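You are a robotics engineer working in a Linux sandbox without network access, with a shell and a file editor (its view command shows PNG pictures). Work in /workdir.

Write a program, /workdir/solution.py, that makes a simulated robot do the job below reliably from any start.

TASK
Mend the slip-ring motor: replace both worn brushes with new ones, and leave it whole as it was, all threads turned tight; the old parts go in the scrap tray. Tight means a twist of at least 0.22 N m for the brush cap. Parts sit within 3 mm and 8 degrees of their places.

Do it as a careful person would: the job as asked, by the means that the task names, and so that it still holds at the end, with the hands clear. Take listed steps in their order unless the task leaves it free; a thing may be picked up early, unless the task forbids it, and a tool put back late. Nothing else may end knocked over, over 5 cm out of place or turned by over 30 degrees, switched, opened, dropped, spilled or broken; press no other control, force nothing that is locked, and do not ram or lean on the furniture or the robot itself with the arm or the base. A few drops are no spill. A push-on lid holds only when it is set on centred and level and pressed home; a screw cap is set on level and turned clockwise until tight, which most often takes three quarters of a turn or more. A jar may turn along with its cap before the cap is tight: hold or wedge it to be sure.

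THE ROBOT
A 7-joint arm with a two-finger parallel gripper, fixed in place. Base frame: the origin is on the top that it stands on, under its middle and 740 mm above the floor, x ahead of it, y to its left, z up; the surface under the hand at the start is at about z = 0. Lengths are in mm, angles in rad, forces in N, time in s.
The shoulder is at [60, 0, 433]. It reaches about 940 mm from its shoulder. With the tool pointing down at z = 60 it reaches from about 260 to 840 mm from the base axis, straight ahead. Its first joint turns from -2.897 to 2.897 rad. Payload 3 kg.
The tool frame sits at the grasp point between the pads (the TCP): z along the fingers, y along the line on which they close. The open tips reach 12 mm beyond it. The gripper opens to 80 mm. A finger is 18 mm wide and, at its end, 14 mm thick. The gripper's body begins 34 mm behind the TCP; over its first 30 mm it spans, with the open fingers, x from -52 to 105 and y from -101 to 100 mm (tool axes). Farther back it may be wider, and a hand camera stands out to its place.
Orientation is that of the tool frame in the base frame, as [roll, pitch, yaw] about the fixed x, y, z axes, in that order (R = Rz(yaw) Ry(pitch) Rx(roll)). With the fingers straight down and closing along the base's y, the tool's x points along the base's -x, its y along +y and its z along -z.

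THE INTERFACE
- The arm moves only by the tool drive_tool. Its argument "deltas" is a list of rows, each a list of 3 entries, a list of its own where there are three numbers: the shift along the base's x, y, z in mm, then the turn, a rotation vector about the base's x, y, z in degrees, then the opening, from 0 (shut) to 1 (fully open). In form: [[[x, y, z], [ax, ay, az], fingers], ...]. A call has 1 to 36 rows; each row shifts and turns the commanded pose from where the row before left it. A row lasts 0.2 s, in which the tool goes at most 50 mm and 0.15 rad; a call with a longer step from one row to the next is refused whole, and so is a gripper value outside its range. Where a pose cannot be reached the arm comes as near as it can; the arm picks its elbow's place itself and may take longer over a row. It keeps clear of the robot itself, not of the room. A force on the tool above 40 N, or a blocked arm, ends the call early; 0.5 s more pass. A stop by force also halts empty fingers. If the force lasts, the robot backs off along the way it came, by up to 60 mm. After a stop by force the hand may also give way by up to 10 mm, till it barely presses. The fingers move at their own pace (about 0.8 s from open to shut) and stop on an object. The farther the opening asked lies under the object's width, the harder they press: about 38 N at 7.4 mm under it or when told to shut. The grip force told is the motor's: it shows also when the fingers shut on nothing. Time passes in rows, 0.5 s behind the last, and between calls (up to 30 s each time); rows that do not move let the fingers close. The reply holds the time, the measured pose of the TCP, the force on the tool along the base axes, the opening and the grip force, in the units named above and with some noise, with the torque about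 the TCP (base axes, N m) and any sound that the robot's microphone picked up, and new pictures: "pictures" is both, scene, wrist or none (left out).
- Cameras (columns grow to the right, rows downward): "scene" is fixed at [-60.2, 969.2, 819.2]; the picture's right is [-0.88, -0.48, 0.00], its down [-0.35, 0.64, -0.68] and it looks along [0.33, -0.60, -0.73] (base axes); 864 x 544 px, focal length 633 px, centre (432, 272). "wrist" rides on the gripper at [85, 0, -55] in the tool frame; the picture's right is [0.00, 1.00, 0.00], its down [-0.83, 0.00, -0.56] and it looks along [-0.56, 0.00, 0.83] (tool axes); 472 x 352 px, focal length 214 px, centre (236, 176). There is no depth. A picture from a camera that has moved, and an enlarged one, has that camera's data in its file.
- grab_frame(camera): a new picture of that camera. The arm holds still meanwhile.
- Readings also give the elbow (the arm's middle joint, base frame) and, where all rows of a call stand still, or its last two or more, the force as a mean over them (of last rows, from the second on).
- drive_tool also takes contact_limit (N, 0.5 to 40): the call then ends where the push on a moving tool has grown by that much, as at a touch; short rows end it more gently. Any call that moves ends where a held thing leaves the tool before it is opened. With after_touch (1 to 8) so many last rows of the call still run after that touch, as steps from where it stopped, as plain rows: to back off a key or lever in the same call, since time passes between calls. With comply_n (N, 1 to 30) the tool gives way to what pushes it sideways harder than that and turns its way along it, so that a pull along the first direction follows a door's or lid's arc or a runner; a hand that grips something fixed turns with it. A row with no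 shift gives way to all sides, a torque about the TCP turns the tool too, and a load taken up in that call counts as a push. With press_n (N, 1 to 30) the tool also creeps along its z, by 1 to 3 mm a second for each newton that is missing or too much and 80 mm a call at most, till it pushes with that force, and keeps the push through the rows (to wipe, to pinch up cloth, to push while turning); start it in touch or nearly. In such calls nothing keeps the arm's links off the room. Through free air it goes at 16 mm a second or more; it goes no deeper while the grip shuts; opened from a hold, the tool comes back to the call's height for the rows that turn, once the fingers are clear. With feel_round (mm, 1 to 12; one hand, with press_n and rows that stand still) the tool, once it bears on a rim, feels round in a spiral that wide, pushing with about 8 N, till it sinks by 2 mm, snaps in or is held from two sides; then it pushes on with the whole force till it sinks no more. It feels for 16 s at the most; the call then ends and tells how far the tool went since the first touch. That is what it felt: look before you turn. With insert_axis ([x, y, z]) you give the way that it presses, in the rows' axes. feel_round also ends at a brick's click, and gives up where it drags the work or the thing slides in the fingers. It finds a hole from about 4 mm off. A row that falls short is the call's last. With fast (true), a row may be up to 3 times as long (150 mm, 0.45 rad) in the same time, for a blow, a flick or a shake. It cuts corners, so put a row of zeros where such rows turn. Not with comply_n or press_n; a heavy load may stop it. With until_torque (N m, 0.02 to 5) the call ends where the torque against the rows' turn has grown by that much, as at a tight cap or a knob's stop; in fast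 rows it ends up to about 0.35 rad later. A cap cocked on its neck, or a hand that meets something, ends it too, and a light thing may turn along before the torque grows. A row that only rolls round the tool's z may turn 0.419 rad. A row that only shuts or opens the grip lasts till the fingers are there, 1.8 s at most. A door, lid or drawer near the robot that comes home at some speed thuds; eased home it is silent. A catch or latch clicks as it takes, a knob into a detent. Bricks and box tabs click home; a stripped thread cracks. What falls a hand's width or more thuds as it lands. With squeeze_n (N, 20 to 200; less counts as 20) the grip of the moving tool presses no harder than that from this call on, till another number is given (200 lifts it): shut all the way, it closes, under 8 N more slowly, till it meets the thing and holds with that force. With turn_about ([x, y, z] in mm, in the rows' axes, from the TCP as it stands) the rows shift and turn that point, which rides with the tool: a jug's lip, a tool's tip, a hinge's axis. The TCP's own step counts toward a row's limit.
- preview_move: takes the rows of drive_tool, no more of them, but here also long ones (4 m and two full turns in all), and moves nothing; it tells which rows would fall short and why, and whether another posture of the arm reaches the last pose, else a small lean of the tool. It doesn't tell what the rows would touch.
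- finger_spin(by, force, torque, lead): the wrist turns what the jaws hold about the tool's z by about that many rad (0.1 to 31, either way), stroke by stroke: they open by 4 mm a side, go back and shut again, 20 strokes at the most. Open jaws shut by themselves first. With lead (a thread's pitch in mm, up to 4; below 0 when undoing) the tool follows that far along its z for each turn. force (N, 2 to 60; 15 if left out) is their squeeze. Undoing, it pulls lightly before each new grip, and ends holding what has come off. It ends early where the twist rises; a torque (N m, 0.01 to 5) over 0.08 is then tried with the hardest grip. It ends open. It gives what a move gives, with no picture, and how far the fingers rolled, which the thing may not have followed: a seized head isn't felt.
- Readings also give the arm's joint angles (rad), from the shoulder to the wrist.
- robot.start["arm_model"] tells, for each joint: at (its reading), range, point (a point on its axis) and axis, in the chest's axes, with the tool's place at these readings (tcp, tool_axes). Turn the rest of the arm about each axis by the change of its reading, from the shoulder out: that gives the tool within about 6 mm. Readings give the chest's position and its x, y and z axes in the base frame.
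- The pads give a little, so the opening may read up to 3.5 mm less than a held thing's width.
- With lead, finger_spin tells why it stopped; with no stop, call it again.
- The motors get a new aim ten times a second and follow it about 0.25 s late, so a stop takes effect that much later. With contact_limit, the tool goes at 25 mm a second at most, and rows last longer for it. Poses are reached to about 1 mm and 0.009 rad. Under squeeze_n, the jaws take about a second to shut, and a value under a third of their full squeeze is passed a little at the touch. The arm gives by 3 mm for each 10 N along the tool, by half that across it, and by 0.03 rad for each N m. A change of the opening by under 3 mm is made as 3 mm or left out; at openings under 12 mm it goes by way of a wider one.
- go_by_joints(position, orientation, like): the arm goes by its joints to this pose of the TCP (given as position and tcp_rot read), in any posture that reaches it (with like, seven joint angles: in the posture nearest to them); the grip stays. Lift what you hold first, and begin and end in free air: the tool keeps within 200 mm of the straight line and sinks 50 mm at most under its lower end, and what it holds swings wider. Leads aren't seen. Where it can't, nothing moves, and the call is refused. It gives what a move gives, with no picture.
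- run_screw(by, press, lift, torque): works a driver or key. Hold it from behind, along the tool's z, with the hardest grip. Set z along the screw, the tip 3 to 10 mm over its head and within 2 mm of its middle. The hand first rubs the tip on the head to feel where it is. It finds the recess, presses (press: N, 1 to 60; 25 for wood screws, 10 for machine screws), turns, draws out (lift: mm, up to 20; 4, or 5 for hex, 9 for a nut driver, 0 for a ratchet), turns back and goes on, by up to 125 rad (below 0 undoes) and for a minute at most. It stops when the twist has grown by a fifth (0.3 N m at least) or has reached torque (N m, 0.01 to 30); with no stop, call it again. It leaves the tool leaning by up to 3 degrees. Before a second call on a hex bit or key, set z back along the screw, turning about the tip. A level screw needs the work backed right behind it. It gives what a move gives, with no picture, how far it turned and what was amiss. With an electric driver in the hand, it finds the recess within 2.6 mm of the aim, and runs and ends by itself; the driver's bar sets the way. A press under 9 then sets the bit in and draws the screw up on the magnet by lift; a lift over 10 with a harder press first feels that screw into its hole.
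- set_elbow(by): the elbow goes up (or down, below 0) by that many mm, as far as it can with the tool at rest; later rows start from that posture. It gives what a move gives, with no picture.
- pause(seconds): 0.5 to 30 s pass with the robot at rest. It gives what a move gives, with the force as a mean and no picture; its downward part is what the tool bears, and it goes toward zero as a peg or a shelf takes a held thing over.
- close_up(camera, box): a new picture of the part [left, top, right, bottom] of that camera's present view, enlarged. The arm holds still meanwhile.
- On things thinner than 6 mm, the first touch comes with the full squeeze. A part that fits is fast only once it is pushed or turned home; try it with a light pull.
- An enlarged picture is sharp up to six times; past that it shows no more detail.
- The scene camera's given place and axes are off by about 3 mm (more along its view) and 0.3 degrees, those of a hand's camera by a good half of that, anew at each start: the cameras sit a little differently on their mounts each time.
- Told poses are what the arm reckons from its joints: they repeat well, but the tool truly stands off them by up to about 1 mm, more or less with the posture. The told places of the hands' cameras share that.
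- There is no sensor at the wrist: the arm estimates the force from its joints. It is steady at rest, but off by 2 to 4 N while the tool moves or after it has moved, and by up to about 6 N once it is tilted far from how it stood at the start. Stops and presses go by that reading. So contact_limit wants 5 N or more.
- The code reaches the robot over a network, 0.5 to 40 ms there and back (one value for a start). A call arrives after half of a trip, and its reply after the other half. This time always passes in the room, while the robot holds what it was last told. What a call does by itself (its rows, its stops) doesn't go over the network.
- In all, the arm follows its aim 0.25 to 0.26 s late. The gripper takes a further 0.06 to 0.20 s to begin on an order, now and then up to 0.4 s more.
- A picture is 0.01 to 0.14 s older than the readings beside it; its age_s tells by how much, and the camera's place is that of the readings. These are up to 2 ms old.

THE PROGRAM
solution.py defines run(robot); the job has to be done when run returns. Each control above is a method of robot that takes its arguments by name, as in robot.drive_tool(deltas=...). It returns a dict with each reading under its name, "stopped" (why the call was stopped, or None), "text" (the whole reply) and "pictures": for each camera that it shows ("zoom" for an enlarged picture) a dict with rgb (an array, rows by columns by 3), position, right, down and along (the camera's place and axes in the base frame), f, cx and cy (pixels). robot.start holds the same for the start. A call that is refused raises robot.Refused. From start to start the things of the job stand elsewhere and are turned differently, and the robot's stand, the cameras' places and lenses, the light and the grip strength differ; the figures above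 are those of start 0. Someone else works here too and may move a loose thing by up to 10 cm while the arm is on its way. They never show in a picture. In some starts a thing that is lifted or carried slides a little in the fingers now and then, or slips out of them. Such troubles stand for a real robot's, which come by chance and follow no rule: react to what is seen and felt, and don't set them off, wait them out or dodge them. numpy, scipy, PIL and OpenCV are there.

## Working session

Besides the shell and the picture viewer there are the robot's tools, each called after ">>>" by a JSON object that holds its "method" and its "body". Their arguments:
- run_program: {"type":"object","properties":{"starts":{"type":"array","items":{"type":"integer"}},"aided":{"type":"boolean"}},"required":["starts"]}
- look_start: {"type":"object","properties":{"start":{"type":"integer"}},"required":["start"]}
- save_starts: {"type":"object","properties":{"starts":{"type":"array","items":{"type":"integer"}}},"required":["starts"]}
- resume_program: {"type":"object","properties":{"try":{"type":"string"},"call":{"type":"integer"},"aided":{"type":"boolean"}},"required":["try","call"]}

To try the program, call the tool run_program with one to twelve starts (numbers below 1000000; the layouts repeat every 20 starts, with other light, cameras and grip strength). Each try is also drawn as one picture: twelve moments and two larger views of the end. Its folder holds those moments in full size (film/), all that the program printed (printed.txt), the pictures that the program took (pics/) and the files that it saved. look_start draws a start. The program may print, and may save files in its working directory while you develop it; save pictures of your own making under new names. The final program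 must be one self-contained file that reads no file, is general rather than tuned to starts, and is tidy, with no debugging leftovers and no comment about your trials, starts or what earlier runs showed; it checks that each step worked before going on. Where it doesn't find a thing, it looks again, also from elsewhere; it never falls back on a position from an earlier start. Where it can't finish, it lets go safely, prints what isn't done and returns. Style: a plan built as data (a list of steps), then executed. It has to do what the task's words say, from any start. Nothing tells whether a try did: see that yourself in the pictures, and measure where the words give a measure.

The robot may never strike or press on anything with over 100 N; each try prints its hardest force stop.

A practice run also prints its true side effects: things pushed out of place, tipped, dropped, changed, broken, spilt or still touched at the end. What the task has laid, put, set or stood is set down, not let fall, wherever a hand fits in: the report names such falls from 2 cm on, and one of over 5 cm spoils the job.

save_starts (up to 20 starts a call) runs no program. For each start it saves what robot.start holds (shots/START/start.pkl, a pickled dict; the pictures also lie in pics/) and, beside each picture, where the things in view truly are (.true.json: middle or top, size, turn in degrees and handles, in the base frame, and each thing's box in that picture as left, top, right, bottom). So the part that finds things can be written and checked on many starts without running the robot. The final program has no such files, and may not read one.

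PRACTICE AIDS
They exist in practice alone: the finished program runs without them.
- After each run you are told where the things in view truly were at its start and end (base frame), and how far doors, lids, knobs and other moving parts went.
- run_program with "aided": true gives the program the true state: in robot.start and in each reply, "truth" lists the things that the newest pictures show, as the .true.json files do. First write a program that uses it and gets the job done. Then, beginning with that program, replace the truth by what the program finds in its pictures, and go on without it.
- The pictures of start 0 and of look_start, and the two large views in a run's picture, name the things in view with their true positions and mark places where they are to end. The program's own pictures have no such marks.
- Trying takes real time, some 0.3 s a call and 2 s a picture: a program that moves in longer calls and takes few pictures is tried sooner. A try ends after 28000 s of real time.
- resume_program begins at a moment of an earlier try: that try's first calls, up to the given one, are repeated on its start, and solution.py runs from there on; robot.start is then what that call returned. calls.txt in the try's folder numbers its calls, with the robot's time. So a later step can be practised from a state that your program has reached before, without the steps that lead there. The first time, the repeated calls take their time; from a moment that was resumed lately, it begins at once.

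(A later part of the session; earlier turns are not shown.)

```bash
cd /workdir; cat dev/p1_head.py; cat dev/p6_job.py
```

```text
"""Change both brushes of the slip-ring motor.

Lengths are in mm, angles in rad. Things are found by their colours and then placed exactly by fitting
their edges in enlarged pictures of the hand camera, which is first calibrated on the fingers.
"""
import collections
import contextlib
import itertools

import cv2
import numpy as np
from scipy import ndimage
from scipy.spatial.transform import Rotation

X, Y, Z = np.eye(3)
NOTHING = np.zeros((0, 3))

# The arm.
STAND_PLATE, TRUNK_RADIUS = ((-205, -135, 0), (145, 220, 105)), 95.0
JOINT_MARGINS, LEAST_BEND = (0.1, 0.1, 0.1, 0.03, 0.1, 0.1), 0.8
ROLL_MIDDLE, ROLL_REACH, ELBOW_DRIFT, WRIST_DRIFT = -0.78, 2.65, 0.6, 1.2
TURNING_HEIGHT = 215.0      # lower down the wrist is nearly straight, and a long turn of the tool can flip it
ALL_ROUND, MOST_ROWS = np.arange(12) * np.pi / 6, 36

# The hand, in tool axes.
CAMERA_PLACE, CAMERA_AIM = (85.0, 0.0, -55.0), (0.0, 0.0, 70.0)
FULL_OPENING = 80.0
FINGER_TIP, FINGER_HALF_WIDTH, FINGER_THICKNESS = 12.0, 9.0, 14.0
PAD_FRONT, PAD_TOP = 9.2, -6.35
PAD_SEAM_FRONT, PAD_SEAM_TOP = 9.2, 7.9     # how far behind the pad's face it meets the white finger

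# The parts. The motor's frame lies on the bench under the cap, with x towards the shaft.
CAP_RADIUS, CAP_HEIGHT, CAP_CHAMFER, CAP_SEATED_TOP, THREAD_PITCH = 27.0, 33.0, 2.0, 152.0, 2.0
HOLDER_RADIUS, HOLDER_TOP, THREAD_START = 22.0, 130.0, 124.5
SLOTS, SLOT_THICKNESS, SLOT_WIDTH, SLOT_CHAMFER = (-10.0, 10.0), 10.5, 16.5, 1.0
MOTOR_AXIS_HEIGHT = 66.0
MOTOR_DRUMS = ((-43, 50, 41), (48, 184, 61), (184, 218, 8))     # from x, to x, radius
MOTOR_FEET = (58, -78, 0), (165, 78, 20)
WALL_DISTANCE = 340.0       # the back wall and its ledge are farther than this from the motor's axis
BRUSH_THICKNESS, BRUSH_WIDTH, BRUSH_LENGTH, HEAD_HEIGHT, BEVEL = 10.0, 16.0, 46.0, 10.0, 0.4
NEW_CARBON, WORN_CARBON, CARBON_PLAY = 24.0, 12.0, 0.2
BRUSH_TOP_IN_MOTOR, BRUSH_TOP_IN_RACK, CLUTTER_HEIGHT = 148.0, 50.0, 65.0
TRAY_SIZE, TRAY_RIM, TRAY_FLOOR, TRAY_WALL = (120.0, 100.0), 40.0, 6.0, 4.0
LEAFLET_WIDTH, LEAFLET_HEIGHT, LEAFLET_LEAN, LEAFLET_DEPTH = 425.0, 262.0, 145.0, 195.0
CAP_GRIP_DEPTH, BRUSH_GRIP_DEPTH = 11.0, 3.0     # of the TCP under a part's top
LYING_GRIP_TILT, BENCH_TILTS = np.radians(38), np.radians([-30, -22, -12, 0, 15, 28, 36, 43, 50, 56])

ATTEMPTS = 8


class Trouble(Exception):
    """A step did not work out."""


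class NoWay(Trouble):
    """The hand has no room at a place, or the arm does not reach it."""


# ---------------------------------------------------------------- geometry

def unit(v):
    return v / np.linalg.norm(v, axis=-1, keepdims=True)


def wrap(angle):
    return (angle + np.pi) % (2 * np.pi) - np.pi


def turn(rotation_vector):
    return Rotation.from_rotvec(rotation_vector).as_matrix()


def heading_of(v):
    return np.arctan2(v[1], v[0])


def at_height(point, z):
    return np.array([point[0], point[1], z])


def grid(*axes):
    return np.stack(np.meshgrid(*axes, indexing="ij"), -1).reshape(-1, len(axes)).astype(float)


def hanging(heading, tilt=0.0):
    """Axes with z down and x at the heading; a tilt swings z towards the heading and raises x."""
    return turn(Z * heading) @ np.diag([1.0, -1.0, -1.0]) @ turn(Y * tilt)


class Pose:
    """A frame: origin p, and axes as the columns of R."""

    def __init__(self, p, R=np.eye(3)):
        self.p, self.R = np.array(p, float), R

    def __call__(self, points):
        return np.asarray(points, float) @ self.R.T + self.p

    def __matmul__(self, other):
        return Pose(self(other.p), self.R @ other.R)

    def inverse(self):
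        return Pose(-self.p @ self.R, self.R.T)

    def shifted(self, by):
        return Pose(self.p + by, self.R)

    def turn_to(self, other):
        return Rotation.from_matrix(other.R @ self.R.T).as_rotvec()

    @property
    def heading(self):
        """The heading of x, also where a hanging frame is tilted about its y."""
        return heading_of(np.cross(self.R[:, 1], Z * np.sign(self.R[2, 2])))


def blend(start, end, share):
    return Pose(start.p + share * (end.p - start.p), turn(share * start.turn_to(end)) @ start.R)


def on_bench(point, heading):
    return Pose(at_height(point, 0), turn(Z * heading))


def box_distance(points, low, high):
    outside = np.maximum(np.asarray(low) - points, points - np.asarray(high))
    return np.linalg.norm(np.maximum(outside, 0), axis=-1) + np.minimum(outside.max(-1), 0)


def cylinder_distance(radial, along, radius, start, end):
    return box_distance(np.stack([radial, along], -1), (-radius, start), (radius, end))


# ---------------------------------------------------------------- the job

def low_grasp(point, floor, heading, tilt):
    """The tool over a point, with its fingertips just clear of the floor."""
    axes = hanging(heading, tilt)
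    return Pose(at_height(point, floor + 1 - (finger_points(0) @ axes.T)[:, 2].min()), axes)


def cap_grasps(cap, headings):
    return [Pose(cap(CAP_GRIP_DEPTH * Z), hanging(heading)) for heading in headings]


def open_end_right(cap, views):
    """The cap's pose or the same end for end: its open end is the one that is dark inside."""
    ends = [cap, cap @ Pose(CAP_HEIGHT * Z, turn(np.pi * X))]
    view, facing = max(itertools.product(views, (0, 1)), key=lambda pair: unit(pair[0].eye - cap.p) @ ends[pair[1]].R[:, 2])
    inner, rim = (view.sample(view.level, extent(ends[facing], radius, CAP_HEIGHT), 1) for radius in (16, CAP_RADIUS - 2))
    return ends[facing if np.percentile(inner, 25) < 0.6 * np.median(rim) else 1 - facing]


def righting_tilt(cap, tool):
    """The tool's tilt that brings a cap so held nearest to open end down, and how far from that it then is."""
    x, _, z = cap.R[:, 2] @ tool.R
    tilt = np.clip(-np.arctan2(x, z), BENCH_TILTS[0], BENCH_TILTS[-2])
    return tilt, abs(tilt + np.arctan2(x, z))


class Job:
    """The steps. Each looks first at how things stand, so that it can be taken again after a mishap."""

    def __init__(self, robot):
        self.arm = Arm(robot)
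        self.bench = Bench(self.arm)
        self.holder = self.rack = None
        self.cap_seated = self.cap_expected = None      # the middle of its top
        self.emptied = set()

    @property
    def across_slots(self):
        """The hand's heading for work on the holder: closing across the slots, the camera away from the motor."""
        return self.bench.motor.heading + np.pi

    def measure(self, name, shape, guess, moves, points, good=0.5):
        """Place a thing exactly in an enlarged picture of these points."""
        self.view = self.arm.look_at(points)
        pose, share = fit_edges([self.view], shape, guess, moves)
        if share < good:
            raise Trouble(f"the {name} is not seen clearly")
        return pose

    def survey(self):
        arm, bench = self.arm, self.bench
        arm.calibrate()
        scene = arm.look("scene")
        for _, guess in search(scene, motor_template(), 0 * Z, 900, 20, count=2):
            view = bench.overlook(guess.p)
            score, motor = search(view, motor_template(), 0 * Z, 900, 15)[0]
            if score > 0.75:
                break
        else:
            raise Trouble("the motor is not found")

        def best(template, reach, step):
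            return max((search(each, template, motor.p, reach, step)[0] for each in (view, scene)), key=lambda found: found[0])

        score, leaflet = search(view, leaflet_template(), motor.p, 450, 20)[0]
        if score < 0.7:
            score, leaflet = best(leaflet_template(), 450, 20)
        bench.motor, bench.leaflet, bench.tray = motor, leaflet if score > 0.6 else None, best(tray_template(), 700, 20)[1]
        bench.map_bare([scene, view])
        self.rack = search(view, rack_template(), motor.p, 400, 6)[0][1].p
        self.cap_expected = motor(CAP_SEATED_TOP * Z)

    # The cap.

    def on_motor(self, point):
        return np.hypot(*(point - self.bench.motor.p)[:2]) < 20 and point[2] > HOLDER_TOP

    def see_upright_cap(self, top, reach=10.0):
        """The cap's place, with the middle of its top about there."""
        self.bench.hover(top + 45 * Z, [self.across_slots] if self.on_motor(top) else ALL_ROUND, back=55)
        guess = Pose(top, hanging(0))
        return self.measure("cap", cap_shape, guess, upright(reach, 5), extent(guess, CAP_RADIUS + reach, 0, CAP_HEIGHT))

    def find_cap(self):
        expected, self.cap_expected = self.cap_expected, None
        if expected is not None:
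            with contextlib.suppress(Trouble):
                return self.see_upright_cap(expected)
        cap = open_end_right(*self.bench.find(CAP, [*self.arm.left[CAP][:1], self.bench.motor.p]))
        return self.see_upright_cap(cap.p, 4) if cap.R[2, 2] < -0.995 else cap

    def unscrew_cap(self, cap):
        arm = self.arm
        if self.cap_seated is None:
            self.cap_seated, self.bench.motor = cap.p, on_bench(cap.p, self.bench.motor.heading)
        self.bench.pick(CAP, cap, cap_grasps(cap, [self.across_slots]))
        if cap.p[2] < self.cap_seated[2] + 3 or arm.feel(10 * Z, 12):
            stopped, _ = arm.spin(-26, force=30, torque=1.0)
            if "come off" not in stopped:
                raise Trouble("the cap does not come off")
            if arm.feel(10 * Z, 12):
                raise Trouble("the cap still holds")
        arm.move(Pose(arm.aim.p + 35 * Z, hanging(self.across_slots)))

    def grip_fallen_cap(self, cap):
        """Grip the cap across, so that it can be turned towards open end down. Returns the tilt for that."""
        axis, middle = cap.R[:, 2], cap(CAP_HEIGHT / 2 * Z)
        headings = ALL_ROUND if abs(axis[2]) > 0.98 else heading_of(axis) + np.array([0, np.pi])
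        axes = [hanging(heading, tilt) for heading in headings for tilt in BENCH_TILTS]
        grasps = [Pose(middle - 4 * R[:, 2], R) for R in axes]
        costs = [50 * righting_tilt(cap, grasp)[1] + 20 * (1 + grasp.R[2, 2]) for grasp in grasps]
        self.bench.pick(CAP, cap, grasps, costs)
        tilt, _ = righting_tilt(cap, self.arm.pose)
        self.arm.feel(30 * Z, 15)
        return tilt

    def park_cap(self):
        """Bring the cap to stand on the bare bench, open end down, from wherever it is. Returns its place."""
        bench = self.bench
        for _ in range(6):
            bench.cap = None
            cap, tilt = self.find_cap(), 0.0
            standing = cap.R[2, 2] < -0.995
            free = bench.room(cap.p) > 45 and any(map(bench.suits, cap_grasps(cap, ALL_ROUND)))
            if standing and free and cap.p[2] < CAP_HEIGHT + 5:
                bench.cap = self.cap_expected = at_height(cap.p, CAP_HEIGHT)
                return Pose(bench.cap, cap.R)
            if self.on_motor(cap.p) and cap.R[2, 2] < -0.95:
                self.unscrew_cap(cap)
            else:
                tilt = self.grip_fallen_cap(cap)
            place = self.free_place()
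            bench.put(place, [hanging(heading, tilt) for heading in ALL_ROUND])
            self.cap_expected = at_height(place, CAP_HEIGHT) if standing else None
        raise Trouble("the cap does not come to stand on the bench")

    def screw_cap_on(self):
        arm, bench = self.arm, self.bench
        cap = self.park_cap()
        bench.pick(CAP, cap, cap_grasps(cap, ALL_ROUND))
        bench.cap = self.cap_expected = None
        held = arm.pose.inverse() @ Pose(cap.p, hanging(arm.pose.heading))
        on_thread = Pose(self.holder((THREAD_START + CAP_HEIGHT - HOLDER_TOP) * Z), hanging(self.across_slots)) @ held.inverse()
        arm.shift(30 * Z)
        bench.travel(on_thread.shifted(45 * Z))
        arm.move(on_thread.shifted(28 * Z), step=10)
        if abs(arm.touch_down(on_thread.p[2])) > 3.5:
            raise Trouble("the cap does not sit on its thread")
        stopped, rolled = arm.spin(28, force=10, torque=0.35)
        if "torque" not in stopped or rolled < 12:
            raise Trouble("the cap does not come tight")
        arm.open(FULL_OPENING)
        arm.move(Pose(arm.aim.p, hanging(self.across_slots)))
        arm.grip(CAP, Pose(self.cap_seated, hanging(0)), force=27)
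        arm.move(Pose(arm.aim.p, hanging(self.across_slots - 0.4)), rest=2)
        arm.open(FULL_OPENING)
        arm.shift(50 * Z)
        if np.linalg.norm(self.see_upright_cap(self.cap_seated, 3).p - self.cap_seated) > 2:
            raise Trouble("the cap does not sit as it did")

    # The holder and the brushes.

    def see_slots(self):
        """Place the holder exactly. Returns the part that stands in each slot, or None."""
        bench = self.bench
        guess = bench.motor.shifted(HOLDER_TOP * Z)
        bench.hover(guess.p + 55 * Z, [self.across_slots], back=60)
        moves = upright(3, 2, 0.05 if self.holder else 0.3)
        self.holder = self.measure("holder", holder_shape, guess, moves, extent(guess, CAP_RADIUS, 0, 18), good=0.3)
        bench.motor = on_bench(self.holder.p, self.holder.heading)
        view, content = self.view, {}
        for slot in SLOTS:
            top = self.seat(slot)(grid(np.linspace(-3, 3, 7), np.linspace(-6, 6, 7), [0]))
            level = view.sample(view.level, top)
            worn = view.sample(view.mask("rust"), top).mean() > 0.85 and level.std() < 0.12 * level.mean()
            content[slot] = NEW_BRUSH if view.sample(view.mask("brass"), top).mean() > 0.7 else WORN_BRUSH if worn else None
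        return content

    def seat(self, slot):
        """The frame of a brush that sits in a slot."""
        return Pose(self.holder([slot, 0, BRUSH_TOP_IN_MOTOR - HOLDER_TOP]), hanging(self.across_slots))

    def draw_out(self, way=Z):
        if self.arm.feel(32 * way, 15):
            raise Trouble("the brush sticks")

    def grip_standing_brush(self, part, brush):
        """Take an upright brush by its head. Returns its frame in tool axes."""
        tilts = np.radians([0, -10, 10])
        grasps = [Pose(brush(BRUSH_GRIP_DEPTH * Z), hanging(brush.heading, tilt)) for tilt in tilts]
        self.bench.pick(part, brush, grasps, 100 * np.abs(tilts))
        return self.arm.pose.inverse() @ brush

    def lift_fallen_brush(self, part, brush):
        """Take up a brush that lies or leans anyhow, across either end, or else from end to end."""
        axis, ends = brush.R[:, 2], brush(np.outer([HEAD_HEIGHT / 2, BRUSH_LENGTH - HEAD_HEIGHT / 2], Z))
        skews = np.radians([0, -20, 20, -40, 40])
        headings = [heading_of(axis)] if abs(axis[2]) < 0.9 else [heading_of(side) for side in brush.R.T[:2]]
        ways = [(end, heading + skew, 20 * abs(skew) + ends[:, 2].max() - end[2])
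                for end in ends for heading in headings for skew in skews]
        if abs(axis[2]) < 0.2:
            ways += [(ends.mean(0), headings[0] + np.pi / 2 + skew, 8 + 30 * abs(skew)) for skew in skews[:3]]
        grasps, costs = zip(*[(low_grasp(point, max(point[2] - 8, 0), heading + side, tilt), cost + 15 * abs(tilt))
                              for point, heading, cost in ways for side in (0, np.pi) for tilt in BENCH_TILTS])
        self.bench.pick(part, brush, grasps, costs)
        self.draw_out(-self.arm.aim.R[:, 2])

    def step_aside(self, along, height):
        """Carry a brush beside the motor, on the side away from the leaflet and not close by the robot's foot."""
        spots = self.bench.motor(grid(along + np.arange(0, 140, 10), [135 if height < HOLDER_TOP else 110], [height]))
        spot = spots[np.argmax(self.arm.joints.radius(spots) > 310)]
        self.bench.travel(self.arm.joints.within_reach(Pose(spot, hanging(self.across_slots))))

    def lay_in_tray(self):
        """Set what is held down in the emptier half of the tray, with the fingers clear of its walls."""
        arm, bench = self.arm, self.bench
        view = bench.find_tray()
        floor, patch = view.mask("tray"), grid(np.linspace(-24, 24, 13), np.linspace(-26, 26, 13), [TRAY_FLOOR])
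        along = max((-22, 22), key=lambda along: view.sample(floor, bench.tray(patch + along * X)).mean())
        spot, inside, poses = bench.tray([along, 0, TRAY_FLOOR]), np.array(TRAY_SIZE) / 2 - TRAY_WALL - 4, []
        for heading in bench.tray.heading + ALL_ROUND:
            pose = bench.resting(spot, arm.joints.within_reach(Pose(spot + BRUSH_LENGTH * Z, hanging(heading))).R)
            points = (bench.tray.inverse() @ pose)(np.vstack([finger_points(arm.releasing_gap), arm.load]))
            low = points[points[:, 2] < TRAY_RIM + 8, :2]
            excess = np.maximum(low.max(0) - inside, 0) + np.minimum(low.min(0) + inside, 0)
            poses.append(pose.shifted(-bench.tray.R[:, :2] @ excess))
        bench.set_down(poses, above=50)

    def scrap_brush(self, slot):
        if self.see_slots()[slot] is not WORN_BRUSH and slot in self.emptied:
            return
        self.emptied.add(slot)
        self.grip_standing_brush(WORN_BRUSH, self.seat(slot))
        self.draw_out()
        self.step_aside(-50, 115)
        self.step_aside(220, 115)
        self.lay_in_tray()

    def count_scrap(self, side):
        """How many heads of worn brushes show in the tray from this side."""
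        bench = self.bench
        rim = bench.tray(grid([-1, 1], [-1, 1], [0, 1]) * np.r_[np.array(TRAY_SIZE) / 2 - TRAY_WALL, TRAY_RIM])
        bench.hover(bench.tray.p + 170 * Z, back=50, costs=10 * np.abs(wrap(ALL_ROUND - side)))
        view = self.arm.look_at(rim)
        view.cover(rim)
        pixel = np.linalg.norm(view.eye - rim.mean(0)) / view.focal
        disc = cv2.getStructuringElement(cv2.MORPH_ELLIPSE, (int(7 / pixel) | 1,) * 2)
        labels, _ = ndimage.label(ndimage.binary_opening(view.mask("rust") & (view.blind > 0), disc))
        return np.sum(np.bincount(labels.ravel())[1:] * pixel ** 2 > 70)

    def gather_scrap(self):
        """See that both worn brushes are in the tray, and fetch any that fell on the way."""
        for _ in range(5):
            self.bench.find_tray()
            if any(self.count_scrap(side) >= len(SLOTS) for side in self.arm.pose.heading + ALL_ROUND[::3]):
                return
            brush, _ = self.bench.find(WORN_BRUSH, self.arm.left[WORN_BRUSH][::-1])
            self.lift_fallen_brush(WORN_BRUSH, brush)
            if self.arm.gap < 2 * BRUSH_WIDTH:
                self.lay_in_tray()
            else:
                self.bench.put(self.free_place(), [hanging(heading) for heading in ALL_ROUND])
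        raise Trouble("the worn brushes are not both in the tray")

    def see_standing_brush(self, brush):
        """The exact place of an upright new brush, facing the way that the hand will take it."""
        arm, shape = self.arm, brush_shape(NEW_CARBON, [((-30, -30, 34), (30, 30, 50))])
        headings = brush.heading + np.array([0, np.pi])
        self.bench.hover(brush.p + 35 * Z, headings, back=25, costs=4 * np.abs(wrap(headings - self.across_slots)))
        if brush.R[:, 0] @ arm.aim.R[:, 0] < 0:
            brush = Pose(brush.p, hanging(brush.heading + np.pi))
        return self.measure("new brush", shape, brush, upright(2, 1.5, 0.1), extent(brush, 16, 0, 34))

    def right_brush(self, brush):
        """Stand a new brush that lies in the open on top of the cap. From elsewhere, lay it in the open."""
        arm, bench = self.arm, self.bench
        head, heading = brush(HEAD_HEIGHT / 2 * Z), heading_of(brush.R[:, 2])
        grasp = low_grasp(head, 0, heading, LYING_GRIP_TILT)
        if head[2] < 12 and abs(brush.R[2, 2]) < 0.3 and bench.suits(grasp):
            cap = self.park_cap()
            flat = hanging(heading, np.pi / 2)
            bench.pick(NEW_BRUSH, Pose(at_height(head, 7) - HEAD_HEIGHT / 2 * flat[:, 2], flat), [grasp])
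            self.draw_out()
            bench.put(cap.p, [hanging(each, LYING_GRIP_TILT - np.pi / 2) for each in ALL_ROUND])
        else:
            self.lift_fallen_brush(NEW_BRUSH, brush)
            place, offset = self.free_place(), lean_and_heading(arm.pose)[1] - heading
            good = [each for each in ALL_ROUND if bench.suits(low_grasp(place, 0, each, LYING_GRIP_TILT), 15)]
            bench.put(place, [hanging(each + offset) for each in good or ALL_ROUND])

    def fetch_new_brush(self):
        """Take a new brush upright by its head. Returns its frame in tool axes."""
        places = [self.rack, *self.arm.left[NEW_BRUSH]]
        for _ in range(5):
            brush, _ = self.bench.find(NEW_BRUSH, places, fitted=[self.seat(slot) for slot in SLOTS])
            if brush.R[2, 2] < -0.998:
                with contextlib.suppress(NoWay):
                    return self.grip_standing_brush(NEW_BRUSH, self.see_standing_brush(Pose(brush.p, hanging(brush.heading))))
            self.right_brush(brush)
            places.insert(0, self.arm.left[NEW_BRUSH][0])
        raise Trouble("the new brush does not come to stand")

    def see_held_brush(self, held):
        """How the brush lies in the fingers, seen against the bare bench."""
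        self.step_aside(-40, BRUSH_TOP_IN_MOTOR + BRUSH_LENGTH + 5)
        tool, pads = self.arm.pose, [((-9, y, -9), (9, y + 5, 12)) for y in (-12.5, 7.5)]
        guess, (_, y, z) = tool @ held, tool.R.T
        moves = shifts(y, 8 * z) + turns(0.2 * y)
        brush = self.measure("held brush", brush_shape(NEW_CARBON, pads), guess, moves, extent(guess, 14, 0, 52))
        slid = np.linalg.norm(brush(BRUSH_LENGTH * Z) - guess(BRUSH_LENGTH * Z)) > 1.5
        return tool.inverse() @ brush if slid else held

    def insert_brush(self, slot, held):
        """Returns whether the brush went in."""
        arm = self.arm
        depth = BRUSH_LENGTH - BRUSH_TOP_IN_MOTOR + HOLDER_TOP
        self.bench.travel(self.seat(slot).shifted((depth + 25) * Z) @ held.inverse())
        self.holder = self.measure("holder", holder_shape, self.holder, upright(1.5, 0, 0.01),
                                   extent(self.holder, CAP_RADIUS, 0), good=0.3)
        seated = self.seat(slot) @ held.inverse()
        for gap in (14, 6):
            arm.move(seated.shifted((depth + gap) * Z), step=8)
        arm.feel(-(depth + 10) * Z, 9)
        if arm.pose.p[2] - seated.p[2] > depth - 6:
            arm.move(rest=5, press_n=10, feel_round=3)
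        return arm.pose.p[2] - seated.p[2] < 10

    def press_home(self, slot):
        """Push a brush down with the fingertips, and so feel that it sits."""
        arm, touching = self.arm, self.seat(slot).shifted(FINGER_TIP * Z)
        arm.open(0)
        self.bench.travel(touching.shifted(28 * Z))
        height = arm.touch_down(touching.p[2])
        arm.shift(30 * Z)
        if not -4 < height < 2.5:
            raise Trouble("the brush does not sit in its slot")

    def fit_brush(self, slot):
        arm, content = self.arm, self.see_slots()[slot]
        if content is WORN_BRUSH:
            self.scrap_brush(slot)
        if content is not NEW_BRUSH:
            held = self.fetch_new_brush()
            self.draw_out()
            self.step_aside(-110, 115)
            for _ in range(3):
                held = self.see_held_brush(held)
                if self.insert_brush(slot, held):
                    break
                arm.feel(20 * Z, 15)
            else:
                raise Trouble("the brush does not enter its slot")
            arm.open(BRUSH_WIDTH + 14)
            arm.shift(30 * Z)
            if self.see_slots()[slot] is not NEW_BRUSH:
                raise Trouble("the brush does not stand in its slot")
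        self.press_home(slot)

    # Getting clear.

    def free_place(self):
        """A place for what is held, away from the cap and from where other parts were let go."""
        taken = [places[0] for part, places in self.arm.left.items() if places and part is not self.arm.held]
        return self.bench.free_place(taken)

    def let_go(self):
        """Set down what is held, or leave it where it is fast, and lift the hand clear."""
        arm = self.arm
        arm.aim = arm.pose
        with contextlib.suppress(Trouble, arm.robot.Refused):
            if arm.held and not arm.feel(35 * Z, 15):
                self.bench.put(self.free_place(), [hanging(heading) for heading in ALL_ROUND])
        with contextlib.suppress(Trouble, arm.robot.Refused):
            arm.open(arm.gap + 14)
            arm.feel(-20 * arm.aim.R[:, 2], 15)
            arm.feel(30 * Z, 15)


# Each step: what it does, how, and how many steps to go back when it fails.
PLAN = [
    ("survey the bench", Job.survey, 0),
    ("take the cap off", Job.park_cap, 0),
    ("scrap the first worn brush", lambda job: job.scrap_brush(SLOTS[0]), 0),
    ("scrap the second worn brush", lambda job: job.scrap_brush(SLOTS[1]), 0),
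    ("fit the first new brush", lambda job: job.fit_brush(SLOTS[1]), 0),
    ("fit the second new brush", lambda job: job.fit_brush(SLOTS[0]), 0),
    ("screw the cap on", Job.screw_cap_on, 5),
    ("see both worn brushes in the tray", Job.gather_scrap, 0),
]


def run(robot):
    job, failures, index = Job(robot), collections.Counter(), 0
    while index < len(PLAN):
        name, step, back = PLAN[index]
        try:
            step(job)
            index += 1
        except (Trouble, robot.Refused) as trouble:
            print(f"Trouble with '{name}': {trouble}")
            job.let_go()
            failures[name] += 1
            if failures[name] == ATTEMPTS:
                print("Not done:", "; ".join(name for name, _, _ in PLAN[index:]))
                return
            index -= back
    print("Done.")
```

```bash
cd /workdir; cat dev/p4_arm.py
```

```text
# ---------------------------------------------------------------- the arm

def lean_and_heading(pose):
    """A hanging frame as the rotation vector that leans it from upright, and its heading before that."""
    axis = np.cross(-Z, pose.R[:, 2])
    lean = axis / (np.linalg.norm(axis) + 1e-12) * np.arctan2(np.linalg.norm(axis), -pose.R[2, 2])
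    return lean, heading_of(turn(-lean) @ pose.R[:, 0])


def roll_at(pose):
    """About where the last joint stands with the tool at this pose."""
    return ROLL_MIDDLE + wrap(np.pi + heading_of(pose.p) - lean_and_heading(pose)[1] - ROLL_MIDDLE)


def way_between(start, end, step, roll):
    """Poses from start to end, a row apart at most, and where the last joint then stands if it began at roll."""
    (lean, heading), (end_lean, end_heading) = lean_and_heading(start), lean_and_heading(end)
    swing, sweep = wrap(end_heading - heading), wrap(heading_of(end.p) - heading_of(start.p))
    if abs(swing) + abs(sweep) > 0.3:
        swing += 2 * np.pi * np.round((roll + sweep - swing - ROLL_MIDDLE) / (2 * np.pi))
    angle = abs(swing) + np.linalg.norm(end_lean - lean)
    count = int(max(np.linalg.norm(end.p - start.p) / step, angle / 0.14)) + 1
    poses = [Pose(start.p + t * (end.p - start.p), turn(lean + t * (end_lean - lean)) @ hanging(heading + t * swing))
             for t in np.arange(1, count + 1) / count]
    return poses, roll + sweep - swing


def hand_points():
    """Points on the gripper's body, the block on its back, the hand camera and the wrist."""
    across = np.linspace(-101, 101, 11)
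    return np.vstack([grid([-21, 21], across, [-34, -62]), grid([-30, 30], across, [-95]),
                      grid([-52], [-16, 16], [-44, -62, -80]),
                      *[grid([x], [-16, 16], [z]) for x, z in ((55, -75), (76, -55), (96, -44), (110, -66))],
                      grid([-25, 55], [-88], [-130]),
                      *[circle(radius, z, 10)[:, :3] for radius, z in ((48, -110), (55, -145), (72, -175), (72, -210))]])


def finger_points(gap):
    offsets = gap / 2 + np.array([0, FINGER_THICKNESS])
    return np.vstack([grid([-FINGER_HALF_WIDTH, FINGER_HALF_WIDTH], np.r_[offsets, -offsets], [FINGER_TIP, -6]),
                      grid([-11, 11], [-offsets[1] - 10, offsets[1] + 10], [-22])])


class Joints:
    """The arm's kinematics."""

    def __init__(self, start):
        model = start["arm_model"]
        chest = Pose(start["chest position"], np.transpose(start["chest axes"]))
        self.angles, self.limits = np.array(model["at"]), np.array(model["range"])
        self.points, self.axes = chest(model["point"]), np.array(model["axis"]) @ chest.R.T
        self.tool = chest @ Pose(model["tcp"], np.transpose(model["tool_axes"]))

    def radius(self, points):
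        """How far points lie from the first joint's axis."""
        return np.hypot(*(points - self.points[0]).T[:2])

    def forward(self, angles):
        """The tool's pose, and a point on each joint's axis and that axis."""
        link, points, axes = Pose(0 * Z), [], []
        for point, axis, rotation in zip(self.points, self.axes, turn(self.axes * (angles - self.angles)[:, None])):
            points.append(link(point))
            axes.append(link.R @ axis)
            link = link @ Pose(point - rotation @ point, rotation)
        return link @ self.tool, np.array(points), np.array(axes)

    def posture(self, target):
        """The angles that reach a pose with the elbow straight up, or None if the first six cannot or hardly can."""
        angles = np.array([heading_of(target.p - self.points[0]), 0.3, 0, 2.0, 0, 0.9, roll_at(target)])
        free = np.arange(7) != 2
        for _ in range(30):
            tool, points, axes = self.forward(angles)
            miss = np.r_[target.p - tool.p, 300 * tool.turn_to(target)]
            if np.linalg.norm(miss) < 0.5:
                room = np.minimum(angles - self.limits[:, 0], self.limits[:, 1] - angles)
                return angles if (room[:6] > JOINT_MARGINS).all() and angles[3] > LEAST_BEND else None
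            slopes = np.hstack([np.cross(axes, tool.p - points), 300 * axes])[free]
            step = np.linalg.solve(slopes @ slopes.T + 100 * np.eye(6), slopes @ miss)
            angles[free] += step / max(1, np.abs(step).max() / 0.4)
        return None

    def strain(self, target):
        """How far the wrist is twisted beyond its ease at a pose; infinite where the arm does not reach it."""
        angles = self.posture(target)
        if angles is None or abs(angles[6] - ROLL_MIDDLE) > ROLL_REACH:
            return np.inf
        return max(abs(angles[4]) - WRIST_DRIFT, 0)

    def within_reach(self, target):
        """The pose, leaning to or from the robot as far as the arm needs to get there."""
        axis = np.cross(unit(at_height(target.p - self.points[0], 0)), Z)
        poses = (Pose(target.p, turn(np.radians(lean) * axis) @ target.R) for lean in sorted(range(-32, 33, 4), key=abs))
        return next((pose for pose in poses if self.posture(pose) is not None), target)


class Arm:
    """Moves the tool, works the fingers and takes pictures."""

    def __init__(self, robot):
        self.robot, self.reply, self.joints = robot, robot.start, Joints(robot.start)
        self.aim, self.opening = self.pose, FULL_OPENING
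        self.held, self.held_width, self.load = None, 0.0, NOTHING      # a part, and its outline in tool axes
        self.left = collections.defaultdict(list)       # where each kind of part has left the fingers, latest first
        along = unit(np.subtract(CAMERA_AIM, CAMERA_PLACE))
        self.mount = Pose(CAMERA_PLACE, np.array([Y, np.cross(along, Y), along]).T)

    @property
    def pose(self):
        return Pose(self.reply["position"], Rotation.from_euler("xyz", self.reply["tcp_rot"]).as_matrix())

    @property
    def gap(self):
        return self.reply["finger_gap"]

    @property
    def releasing_gap(self):
        return 1.3 * self.gap + 6

    @property
    def roll(self):
        """What roll_at tells of the present pose, in the winding that the last joint is really in."""
        joint = self.reply["joint angles"][6]
        return joint + wrap(roll_at(self.pose) - joint)

    @property
    def body(self):
        """Points on the hand and on what it holds, in tool axes."""
        return np.vstack([hand_points(), finger_points(self.gap), self.load])

    @property
    def twisted(self):
        """Whether elbow or wrist has drifted far from the usual posture for this pose."""
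        usual = self.joints.posture(self.aim)
        drift = np.abs(np.subtract(self.reply["joint angles"], 0 if usual is None else usual))
        return drift[2] > ELBOW_DRIFT or drift[4] > WRIST_DRIFT

    def call(self, control, **arguments):
        """Use a control and tell why it stopped, if it did."""
        reply = getattr(self.robot, control)(**arguments)
        self.reply = {**self.reply, **reply}
        return reply["stopped"] or ""

    def drive(self, poses, **options):
        """Run the rows that lead from the first of these poses through the others. Returns whether a touch ended them."""
        rows = [[(b.p - a.p).tolist(), np.degrees(a.turn_to(b)).tolist(), self.opening / FULL_OPENING]
                for a, b in zip(poses, poses[1:])]
        stopped, end = self.call("drive_tool", deltas=rows, **options), poses[-1]
        self.aim = self.pose if stopped else end
        if self.held and ("left the tool" in stopped or abs(self.gap - self.held_width) > 5):
            self.part_with_load()
            raise Trouble("the part slipped out of the fingers")
        if "as much as was asked" in stopped:
            way = unit(end.p - poses[0].p + 1e-9)
            self.aim = end.shifted(way * ((self.pose.p - end.p) @ way))
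            return True
        if stopped and "feel_round" not in options:
            raise Trouble(stopped)
        if np.linalg.norm(self.pose.p - self.aim.p) > 8 or np.linalg.norm(self.pose.turn_to(self.aim)) > 0.08:
            self.aim = self.pose
            raise NoWay("the arm does not reach its aim")
        return False

    def move(self, *targets, step=40.0, rest=0, **options):
        """Go through the targets. Returns whether a touch ended the move."""
        poses, roll = [self.aim], self.roll
        for target in targets:
            way, roll = way_between(poses[-1], target, step, roll)
            poses += way
        poses += poses[-1:] * rest
        touched = any(self.drive(poses[first:first + MOST_ROWS + 1], **options) for first in range(0, len(poses) - 1, MOST_ROWS))
        if targets and not options:
            self.aim = blend(self.aim, self.pose, 0.3)      # the arm's own aim is not told and drifts from the one kept here
        return touched

    def shift(self, by, step=15.0, **options):
        return self.move(self.aim.shifted(by), step=step, **options)

    def feel(self, by, force=6.0, step=3.0):
        """Shift slowly so far or till a touch. Returns whether it was a touch."""
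        return self.shift(by, step=step, contact_limit=force)

    def touch_down(self, expected):
        """Sink to a hard touch that is expected with the tool at this height. Returns how far above it the tool stops."""
        if not self.feel((expected + 4 - self.aim.p[2]) * Z, 9):
            self.feel(-10 * Z, 9, step=0.8)
        return self.pose.p[2] - expected

    def take_posture(self, pose, angles):
        with contextlib.suppress(self.robot.Refused):
            self.call("go_by_joints", position=pose.p.tolist(), like=angles.tolist(),
                      orientation=Rotation.from_matrix(pose.R).as_euler("xyz").tolist())
        self.aim = self.pose

    def spin(self, by, **options):
        """Turn what is held until the wrist stops by itself. Returns why, and how far it rolled."""
        part, start, rolled = self.held, self.aim, 0.0
        self.held = None
        for _ in range(ATTEMPTS):
            stopped = self.call("finger_spin", by=by - rolled, lead=np.sign(by) * THREAD_PITCH, **options)
            self.aim, rolled = self.pose, rolled + np.sign(by) * abs(self.reply["fingers rolled"])
            if "force on the tool" in stopped:      # one finger met the part early: take it anew by its middle
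                self.opening = FULL_OPENING
                self.move(rest=3)
                self.move(Pose(at_height(start.p, self.aim.p[2]), start.R), rest=1)
            elif stopped or abs(by - rolled) < 0.5:
                break
        self.held, self.opening = part, 0.0
        if "still held" not in stopped:
            self.opening = self.gap
            self.part_with_load()
        return stopped, abs(rolled)

    def part_with_load(self):
        if self.held:
            self.left[self.held].insert(0, self.pose(self.load.mean(0)))
        self.held, self.load = None, NOTHING

    def open(self, gap):
        self.opening = min(gap, FULL_OPENING)
        self.part_with_load()
        self.move(rest=3)

    def grip(self, part, pose, force=40.0):
        """Shut the fingers on a part that lies at this pose."""
        load = (self.pose.inverse() @ pose)(part.outline)
        self.opening = 0.0
        try:
            self.move(rest=3, squeeze_n=force)
        except Trouble:     # the first finger to touch a fixed part can halt them both
            self.move(rest=3)
        if not 0.6 * np.ptp(part.outline, axis=0).min() < self.gap < np.ptp(load[:, 1]) + 8:
            raise Trouble(f"the fingers missed the {part.name}")
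        self.held, self.held_width, self.load = part, self.gap, load

    def view(self, picture, camera):
        if camera == "scene":
            return View(picture, camera_pose(picture))
        view, half = View(picture, self.pose @ self.mount), self.gap / 2
        for side in (-1, 1):
            view.cover(self.pose(np.vstack([grid([-11, 11], side * (half + np.array([-1, 16])), [14, -8]),
                                            grid([-18, 18], side * (half + np.array([10, 36])), [-34])])))
        if self.held:
            view.cover(self.pose(1.2 * self.load))
        return view

    def look(self, camera="wrist"):
        self.call("grab_frame", camera=camera)
        return self.view(self.reply["pictures"][camera], camera)

    def look_at(self, points, margin=8):
        """An enlarged picture by the hand camera that takes in these points."""
        whole = self.view(self.robot.start["pictures"]["wrist"], "wrist")
        pixels = np.clip(whole.project(points), 0, whole.size)
        size = whole.size * np.clip(((np.ptp(pixels, axis=0) + 2 * margin) / whole.size).max(), 1 / 6, 1)
        corner = np.clip((pixels.min(0) + pixels.max(0) - size) / 2, 0, whole.size - size)
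        self.call("close_up", camera="wrist", box=np.rint(np.r_[corner, corner + size]).astype(int).tolist())
        return self.view(self.reply["pictures"]["zoom"], "wrist")

    def calibrate(self):
        """Shift the hand camera's place till the fingers show where they are."""
        shape = finger_shape(self.gap)
        points = shape(None)[:, :3]
        for reach in (5.0, 1.0, 1.0):
            tool = self.pose
            if reach > 1:
                views = [self.view(self.robot.start["pictures"]["wrist"], "wrist")]
            else:
                views = [self.look_at(tool(points[side * points[:, 1] > 0]), 20) for side in (-1, 1)]
            fingers, share = fit_edges(views, shape, tool, shifts(*(reach * tool.R.T)))
            self.mount = self.mount.shifted(-tool.inverse()(fingers.p))
            if reach == 1 and share > 0.7:
                return
        raise Trouble("the fingers are not seen clearly")
```

```bash
cd /workdir; cat dev/p5_bench.py
```

```text
# ---------------------------------------------------------------- the bench and getting about on it

class Bench:
    """What is known of the things on the bench, and moves and looks that keep clear of them."""

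    AXIS = np.arange(-900, 901, 10)

    def __init__(self, arm):
        self.arm = arm
        self.motor = self.leaflet = self.tray = self.cap = self.bare_around = None
        self.failed_grasps, self.failed_searches = [], 0

    def gaps(self, points):
        """How far each point is from the bench and from each large thing on it."""
        trunk = self.arm.joints.radius(points) - TRUNK_RADIUS
        gaps = {"bench": points[:, 2], "stand": np.minimum(box_distance(points, *STAND_PLATE), trunk)}
        if self.motor:
            x, y, z = (local := self.motor.inverse()(points)).T
            drums = [cylinder_distance(np.hypot(y, z - MOTOR_AXIS_HEIGHT), x, radius, start, end)
                     for start, end, radius in MOTOR_DRUMS]
            gaps["motor"] = np.min([*drums, box_distance(local, *MOTOR_FEET)], 0)
            gaps["holder"] = cylinder_distance(np.hypot(x, y), z, CAP_RADIUS, MOTOR_AXIS_HEIGHT, CAP_SEATED_TOP)
            gaps["wall"] = y + WALL_DISTANCE
        if self.leaflet:
            local = self.leaflet.inverse()(points)
            block = box_distance(local, (-LEAFLET_WIDTH / 2, 0, 0), (LEAFLET_WIDTH / 2, LEAFLET_DEPTH, LEAFLET_HEIGHT))
            gaps["leaflet"] = np.maximum(block, local @ unit(np.array([0, -LEAFLET_HEIGHT, LEAFLET_LEAN])))
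        if self.tray:
            half = np.array(TRAY_SIZE) / 2
            gaps["tray"] = box_distance(self.tray.inverse()(points), np.r_[-half, 0], np.r_[half, TRAY_RIM])
        if self.cap is not None:
            gaps["cap"] = cylinder_distance(np.hypot(*(points - self.cap).T[:2]), points[:, 2], CAP_RADIUS, 0, CAP_HEIGHT)
        return gaps

    def distance(self, points):
        return np.min(list(self.gaps(points).values()), 0)

    def map_bare(self, views):
        """Note, for each place on the bench, how far around it the bench is bare."""
        points = grid(self.AXIS, self.AXIS, [0])
        bare = np.any([view.sample(view.mask("bench"), points) for view in views], 0)
        bare = ndimage.median_filter(bare.reshape(len(self.AXIS), -1), 3)
        self.bare_around = 10 * ndimage.distance_transform_edt(np.pad(bare, 1))[1:-1, 1:-1]

    def room(self, points):
        cells = np.rint((np.clip(points[..., :2], self.AXIS[0], self.AXIS[-1]) - self.AXIS[0]) / 10).astype(int)
        return self.bare_around[cells[..., 0], cells[..., 1]]

    def free_place(self, taken):
        """A spot of bare bench in easy reach, as wide as the hand, near the motor and off the places taken."""
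        points = grid(self.AXIS, self.AXIS, [0])
        room = np.min([self.room(points), *[np.hypot(*(points - place).T[:2]) - CAP_RADIUS for place in taken]], 0)
        reach = self.arm.joints.radius(points)
        worth = np.minimum(room, 140) - 0.1 * np.linalg.norm(points - self.motor.p, axis=1)
        best = np.where((reach > 360) & (reach < 620), worth, -np.inf).argmax()
        if room[best] < 50:
            raise Trouble("there is no free place on the bench")
        return points[best]

    def check(self, pose):
        """For the tool at a pose: the room around the hand, whether it is low over clutter, and the arm's strain."""
        hand = pose(hand_points())
        room = self.distance(hand).min()
        return room, (self.room(hand[hand[:, 2] < 45]) < 15).any(), self.arm.joints.strain(pose) if room > 1 else np.inf

    def suits(self, pose, enough=10.0):
        room, over_clutter, strain = self.check(pose)
        return room > enough and strain < np.inf and not over_clutter

    def easiest(self, poses, enough=25.0, costs=0.0):
        """Of these tool poses, one that the arm reaches and that has room for the hand, with little turning."""
        totals = np.zeros(len(poses)) + costs
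        for index, pose in enumerate(poses):
            room, over_clutter, strain = self.check(pose)
            totals[index] += max(enough - room, 0) + 100 * (room < 4) + 20 * over_clutter
            totals[index] += 20 * strain + abs(roll_at(pose) - self.arm.roll)
        if totals.min() == np.inf:
            raise NoWay("the hand cannot get there")
        return poses[totals.argmin()]

    def passable(self, poses):
        swept = np.vstack([pose(self.arm.body) for pose in poses])
        return self.distance(swept).min() > 15 and swept[:, 2].min() > CLUTTER_HEIGHT

    def leg(self, start, end):
        return [self.arm.joints.within_reach(pose) for pose in way_between(start, end, 33, self.arm.roll)[0]]

    def swing_over(self, goal):
        """Go by the joints to the usual posture over a pose, as high up as the tool's straying needs."""
        arm, joints = self.arm, self.arm.joints
        with contextlib.suppress(NoWay):
            arm.move(*self.leg(arm.aim, arm.aim.shifted(max(TURNING_HEIGHT - arm.aim.p[2], 0) * Z)))
        angles = np.array(arm.reply["joint angles"])
        for height in max(goal.p[2], TURNING_HEIGHT / 2) + np.arange(0, 350, 25):
            wanted = joints.posture(joints.within_reach(Pose(at_height(goal.p, height), goal.R)))
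            if wanted is not None:
                wanted[6] = np.clip(wanted[6], ROLL_MIDDLE - ROLL_REACH, ROLL_MIDDLE + ROLL_REACH)
                way = [joints.forward(angles + share * (wanted - angles))[0] for share in np.linspace(0.05, 1, 20)]
                if self.passable(way):
                    return arm.take_posture(way[-1], wanted)

    def go_across(self, target):
        """Go up as far as needed, across, and down to the target."""
        arm = self.arm
        start, long_turn = arm.aim, abs(roll_at(target) - arm.roll) > 1.8
        lowest = max(start.p[2], target.p[2], TURNING_HEIGHT * long_turn)
        for height in np.arange(lowest, max(lowest, LEAFLET_HEIGHT + 80) + 15, 15):
            over = [Pose(at_height(pose.p, height), pose.R) for pose in (start, target)]
            across = self.leg(*over)
            if self.passable(across):
                break
        arm.move(*self.leg(start, over[0]), *across, *self.leg(over[1], target)[:-1], target, rest=1)

    def travel(self, target):
        """Go to the target, first bringing elbow and wrist back from where the rows let them drift."""
        arm = self.arm
        if arm.twisted:
            arm.call("set_elbow", by=200)
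        if arm.twisted:
            self.swing_over(Pose(at_height(arm.aim.p, max(arm.aim.p[2], TURNING_HEIGHT)), arm.aim.R))
        try:
            self.go_across(target)
        except NoWay:
            self.swing_over(target)
            self.go_across(target)

    def hover(self, point, headings=ALL_ROUND, back=0.0, costs=0.0):
        """Bring the tool over a point, or so far back from it that the camera looks more steeply down on it."""
        body, poses = self.arm.body, []
        for heading in headings:
            for rise in range(0, 250, 10):
                pose = self.arm.joints.within_reach(Pose(point + turn(Z * heading) @ (-back, 0, rise), hanging(heading)))
                if self.distance(pose(body)).min() > 15:
                    break
            poses.append(pose)
        self.travel(self.easiest(poses, enough=15, costs=costs + np.array([pose.p[2] / 10 for pose in poses])))

    def overlook(self, point):
        """Look out over a point from high up, with the camera on the robot's side."""
        way = unit(at_height(point, 0))
        place = way * np.clip(point @ way - 130, 340, 480) + 420 * Z
        self.arm.move(Pose(place, hanging(heading_of(-way))), rest=1)
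        return self.arm.look()

    def lookouts(self, places):
        """Views from over these places and then round about the motor; after each failed search they face another way."""
        about = [self.motor([70 + 270 * np.cos(angle), 40 + 210 * np.sin(angle), 0]) for angle in ALL_ROUND[[3, 5, 1, 7, 11, 9]]]
        for place in [*places, *about]:
            facing = heading_of(place - self.motor.p) + (self.failed_searches - 1) * np.pi / 2
            try:
                self.hover(at_height(place, 200), back=10, costs=10 * self.failed_searches * np.abs(wrap(ALL_ROUND - facing)))
            except NoWay:
                continue
            yield self.arm.look(), place
        self.failed_searches += 1

    def find_tray(self):
        for view, place in self.lookouts([self.tray.p]):
            score, tray = search(view, tray_template(), place, 240, 12)[0]
            if score > 0.85:
                self.tray, self.failed_searches = tray, 0
                return view
        raise Trouble("the scrap tray is not found")

    def spots(self, view, part):
        """For each blob that may be such a part, the points of its ray where it may lie, close to what bears it."""
        mask = ndimage.binary_opening(view.mask(part.template[0][0]) & (view.blind == 0), np.ones((2, 2)))
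        labels, count = ndimage.label(mask)
        not_on = part.never_on + (() if self.failed_searches else part.seldom_on)
        for label in range(1, count + 1):
            pixels = np.argwhere(labels == label)[:, ::-1]
            ray = view.on_level(pixels.mean(0), np.arange(210, 1, -2.0)[:, None])
            hit = np.argmax(self.distance(ray) < 3)
            gaps, way = self.gaps(ray[hit:hit + 1]), ray[hit] - view.eye
            area = len(pixels) * (way @ view.axes[2] / view.focal) ** 2
            in_plain_view = view.contains(pixels, 1).all() and unit(way)[2] < -0.55
            if in_plain_view and 0.25 < area / part.area < 4 and min(gaps, key=gaps.get) not in not_on:
                yield ray[max(hit - 28, 0):hit + 20]

    def look_from_two_sides(self, points):
        """Two enlarged pictures of these points, with nothing large in the way if that can be."""
        arm, middle, views = self.arm, points.mean(0), []
        rays = [np.linspace(middle, middle + turn(Z * heading) @ (60, 0, 140), 15)[3:] for heading in ALL_ROUND]
        costs = np.array([2.0 * max(15 - self.distance(ray).min(), 0) for ray in rays])
        for _ in range(2):
            self.hover(middle + 85 * Z, back=25, costs=costs)
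            views.append(arm.look_at(points))
            costs += 60 * np.maximum(2 - np.abs(wrap(ALL_ROUND - arm.pose.heading)), 0)
        return views

    def find(self, part, places, fitted=()):
        """Look for a loose part, whichever way it lies, but not for those fitted. Returns its pose and the pictures of it."""
        tried = []
        for view, place in self.lookouts(places):
            for ray in sorted(self.spots(view, part), key=lambda ray: np.hypot(*(ray.mean(0) - place)[:2])):
                if sum(np.linalg.norm(ray[-1] - other) < 25 for other in tried) < 2:
                    tried.append(ray[-1])
                    with contextlib.suppress(NoWay):
                        views = self.look_from_two_sides(np.vstack([extent(Pose(end), 45, 0) for end in ray[[0, -1]]]))
                        score, rough = match([view, *views], part.template, ray)
                        pose, share = part.place(views, rough)
                        if score > 0.68 and share > 0.42 and all(np.linalg.norm(pose.p - seat.p) > 10 for seat in fitted):
                            self.failed_searches = 0
                            return pose, views
        raise Trouble(f"the {part.name} is not found")

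    def pick(self, part, pose, grasps, costs=0.0):
        """Grip a part by the easiest of the grasps, avoiding those that have failed."""
        def opening(grasp):
            x, y, _ = np.abs((grasp.inverse() @ pose)(part.outline)).T
            return min(2.5 * y[x < x.min() + 2 * FINGER_HALF_WIDTH].max() + 11, FULL_OPENING)

        def handicap(grasp):
            if self.gaps(grasp(finger_points(opening(grasp))))["motor"].min() < 0:
                return np.inf
            return 60 * sum(np.linalg.norm(grasp.p - other.p) < 10 and abs(grasp.R[:, 1] @ other.R[:, 1]) > 0.96
                            for other in self.failed_grasps)

        arm, grasp = self.arm, self.easiest(grasps, costs=np.add(costs, [handicap(grasp) for grasp in grasps]))
        self.failed_grasps.append(grasp)
        arm.open(opening(grasp))
        way, back = grasp.R[:, 2], FINGER_TIP + 12 - (grasp.inverse() @ pose)(part.outline)[:, 2].min()
        ready = grasp.shifted(-back * way)
        self.travel(arm.joints.within_reach(ready.shifted(max(CLUTTER_HEIGHT - ready(arm.body)[:, 2].min(), 10) * Z)))
        if arm.move(ready, step=5, contact_limit=12) or (arm.feel(back * way) and (grasp.p - arm.pose.p) @ way > 4):
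            raise Trouble(f"the fingers do not pass the {part.name}")
        arm.grip(part, pose)
        self.failed_grasps.pop()

    def resting(self, spot, axes):
        """The tool's pose with these axes and what it holds set down over a spot."""
        load, fingers = self.arm.load @ axes.T, finger_points(self.arm.gap) @ axes.T
        return Pose(spot - at_height(load.mean(0), min(load[:, 2].min(), fingers[:, 2].min())), axes)

    def put(self, spot, axes):
        self.set_down([self.resting(spot, each) for each in axes])

    def set_down(self, poses, above=30.0):
        """Lower what is held till it rests, with the tool at the easiest of these poses; let go and draw back."""
        arm, down = self.arm, self.easiest(poses, enough=40)
        self.travel(down.shifted(above * Z))
        if not arm.feel(-(above + 12) * Z):
            raise Trouble(f"the {arm.held.name} does not come to rest")
        if arm.pose.p[2] > down.p[2] + 18:
            raise Trouble(f"something is in the way of the {arm.held.name}")
        arm.open(arm.releasing_gap)
        arm.shift(-45 * down.R[:, 2])
```

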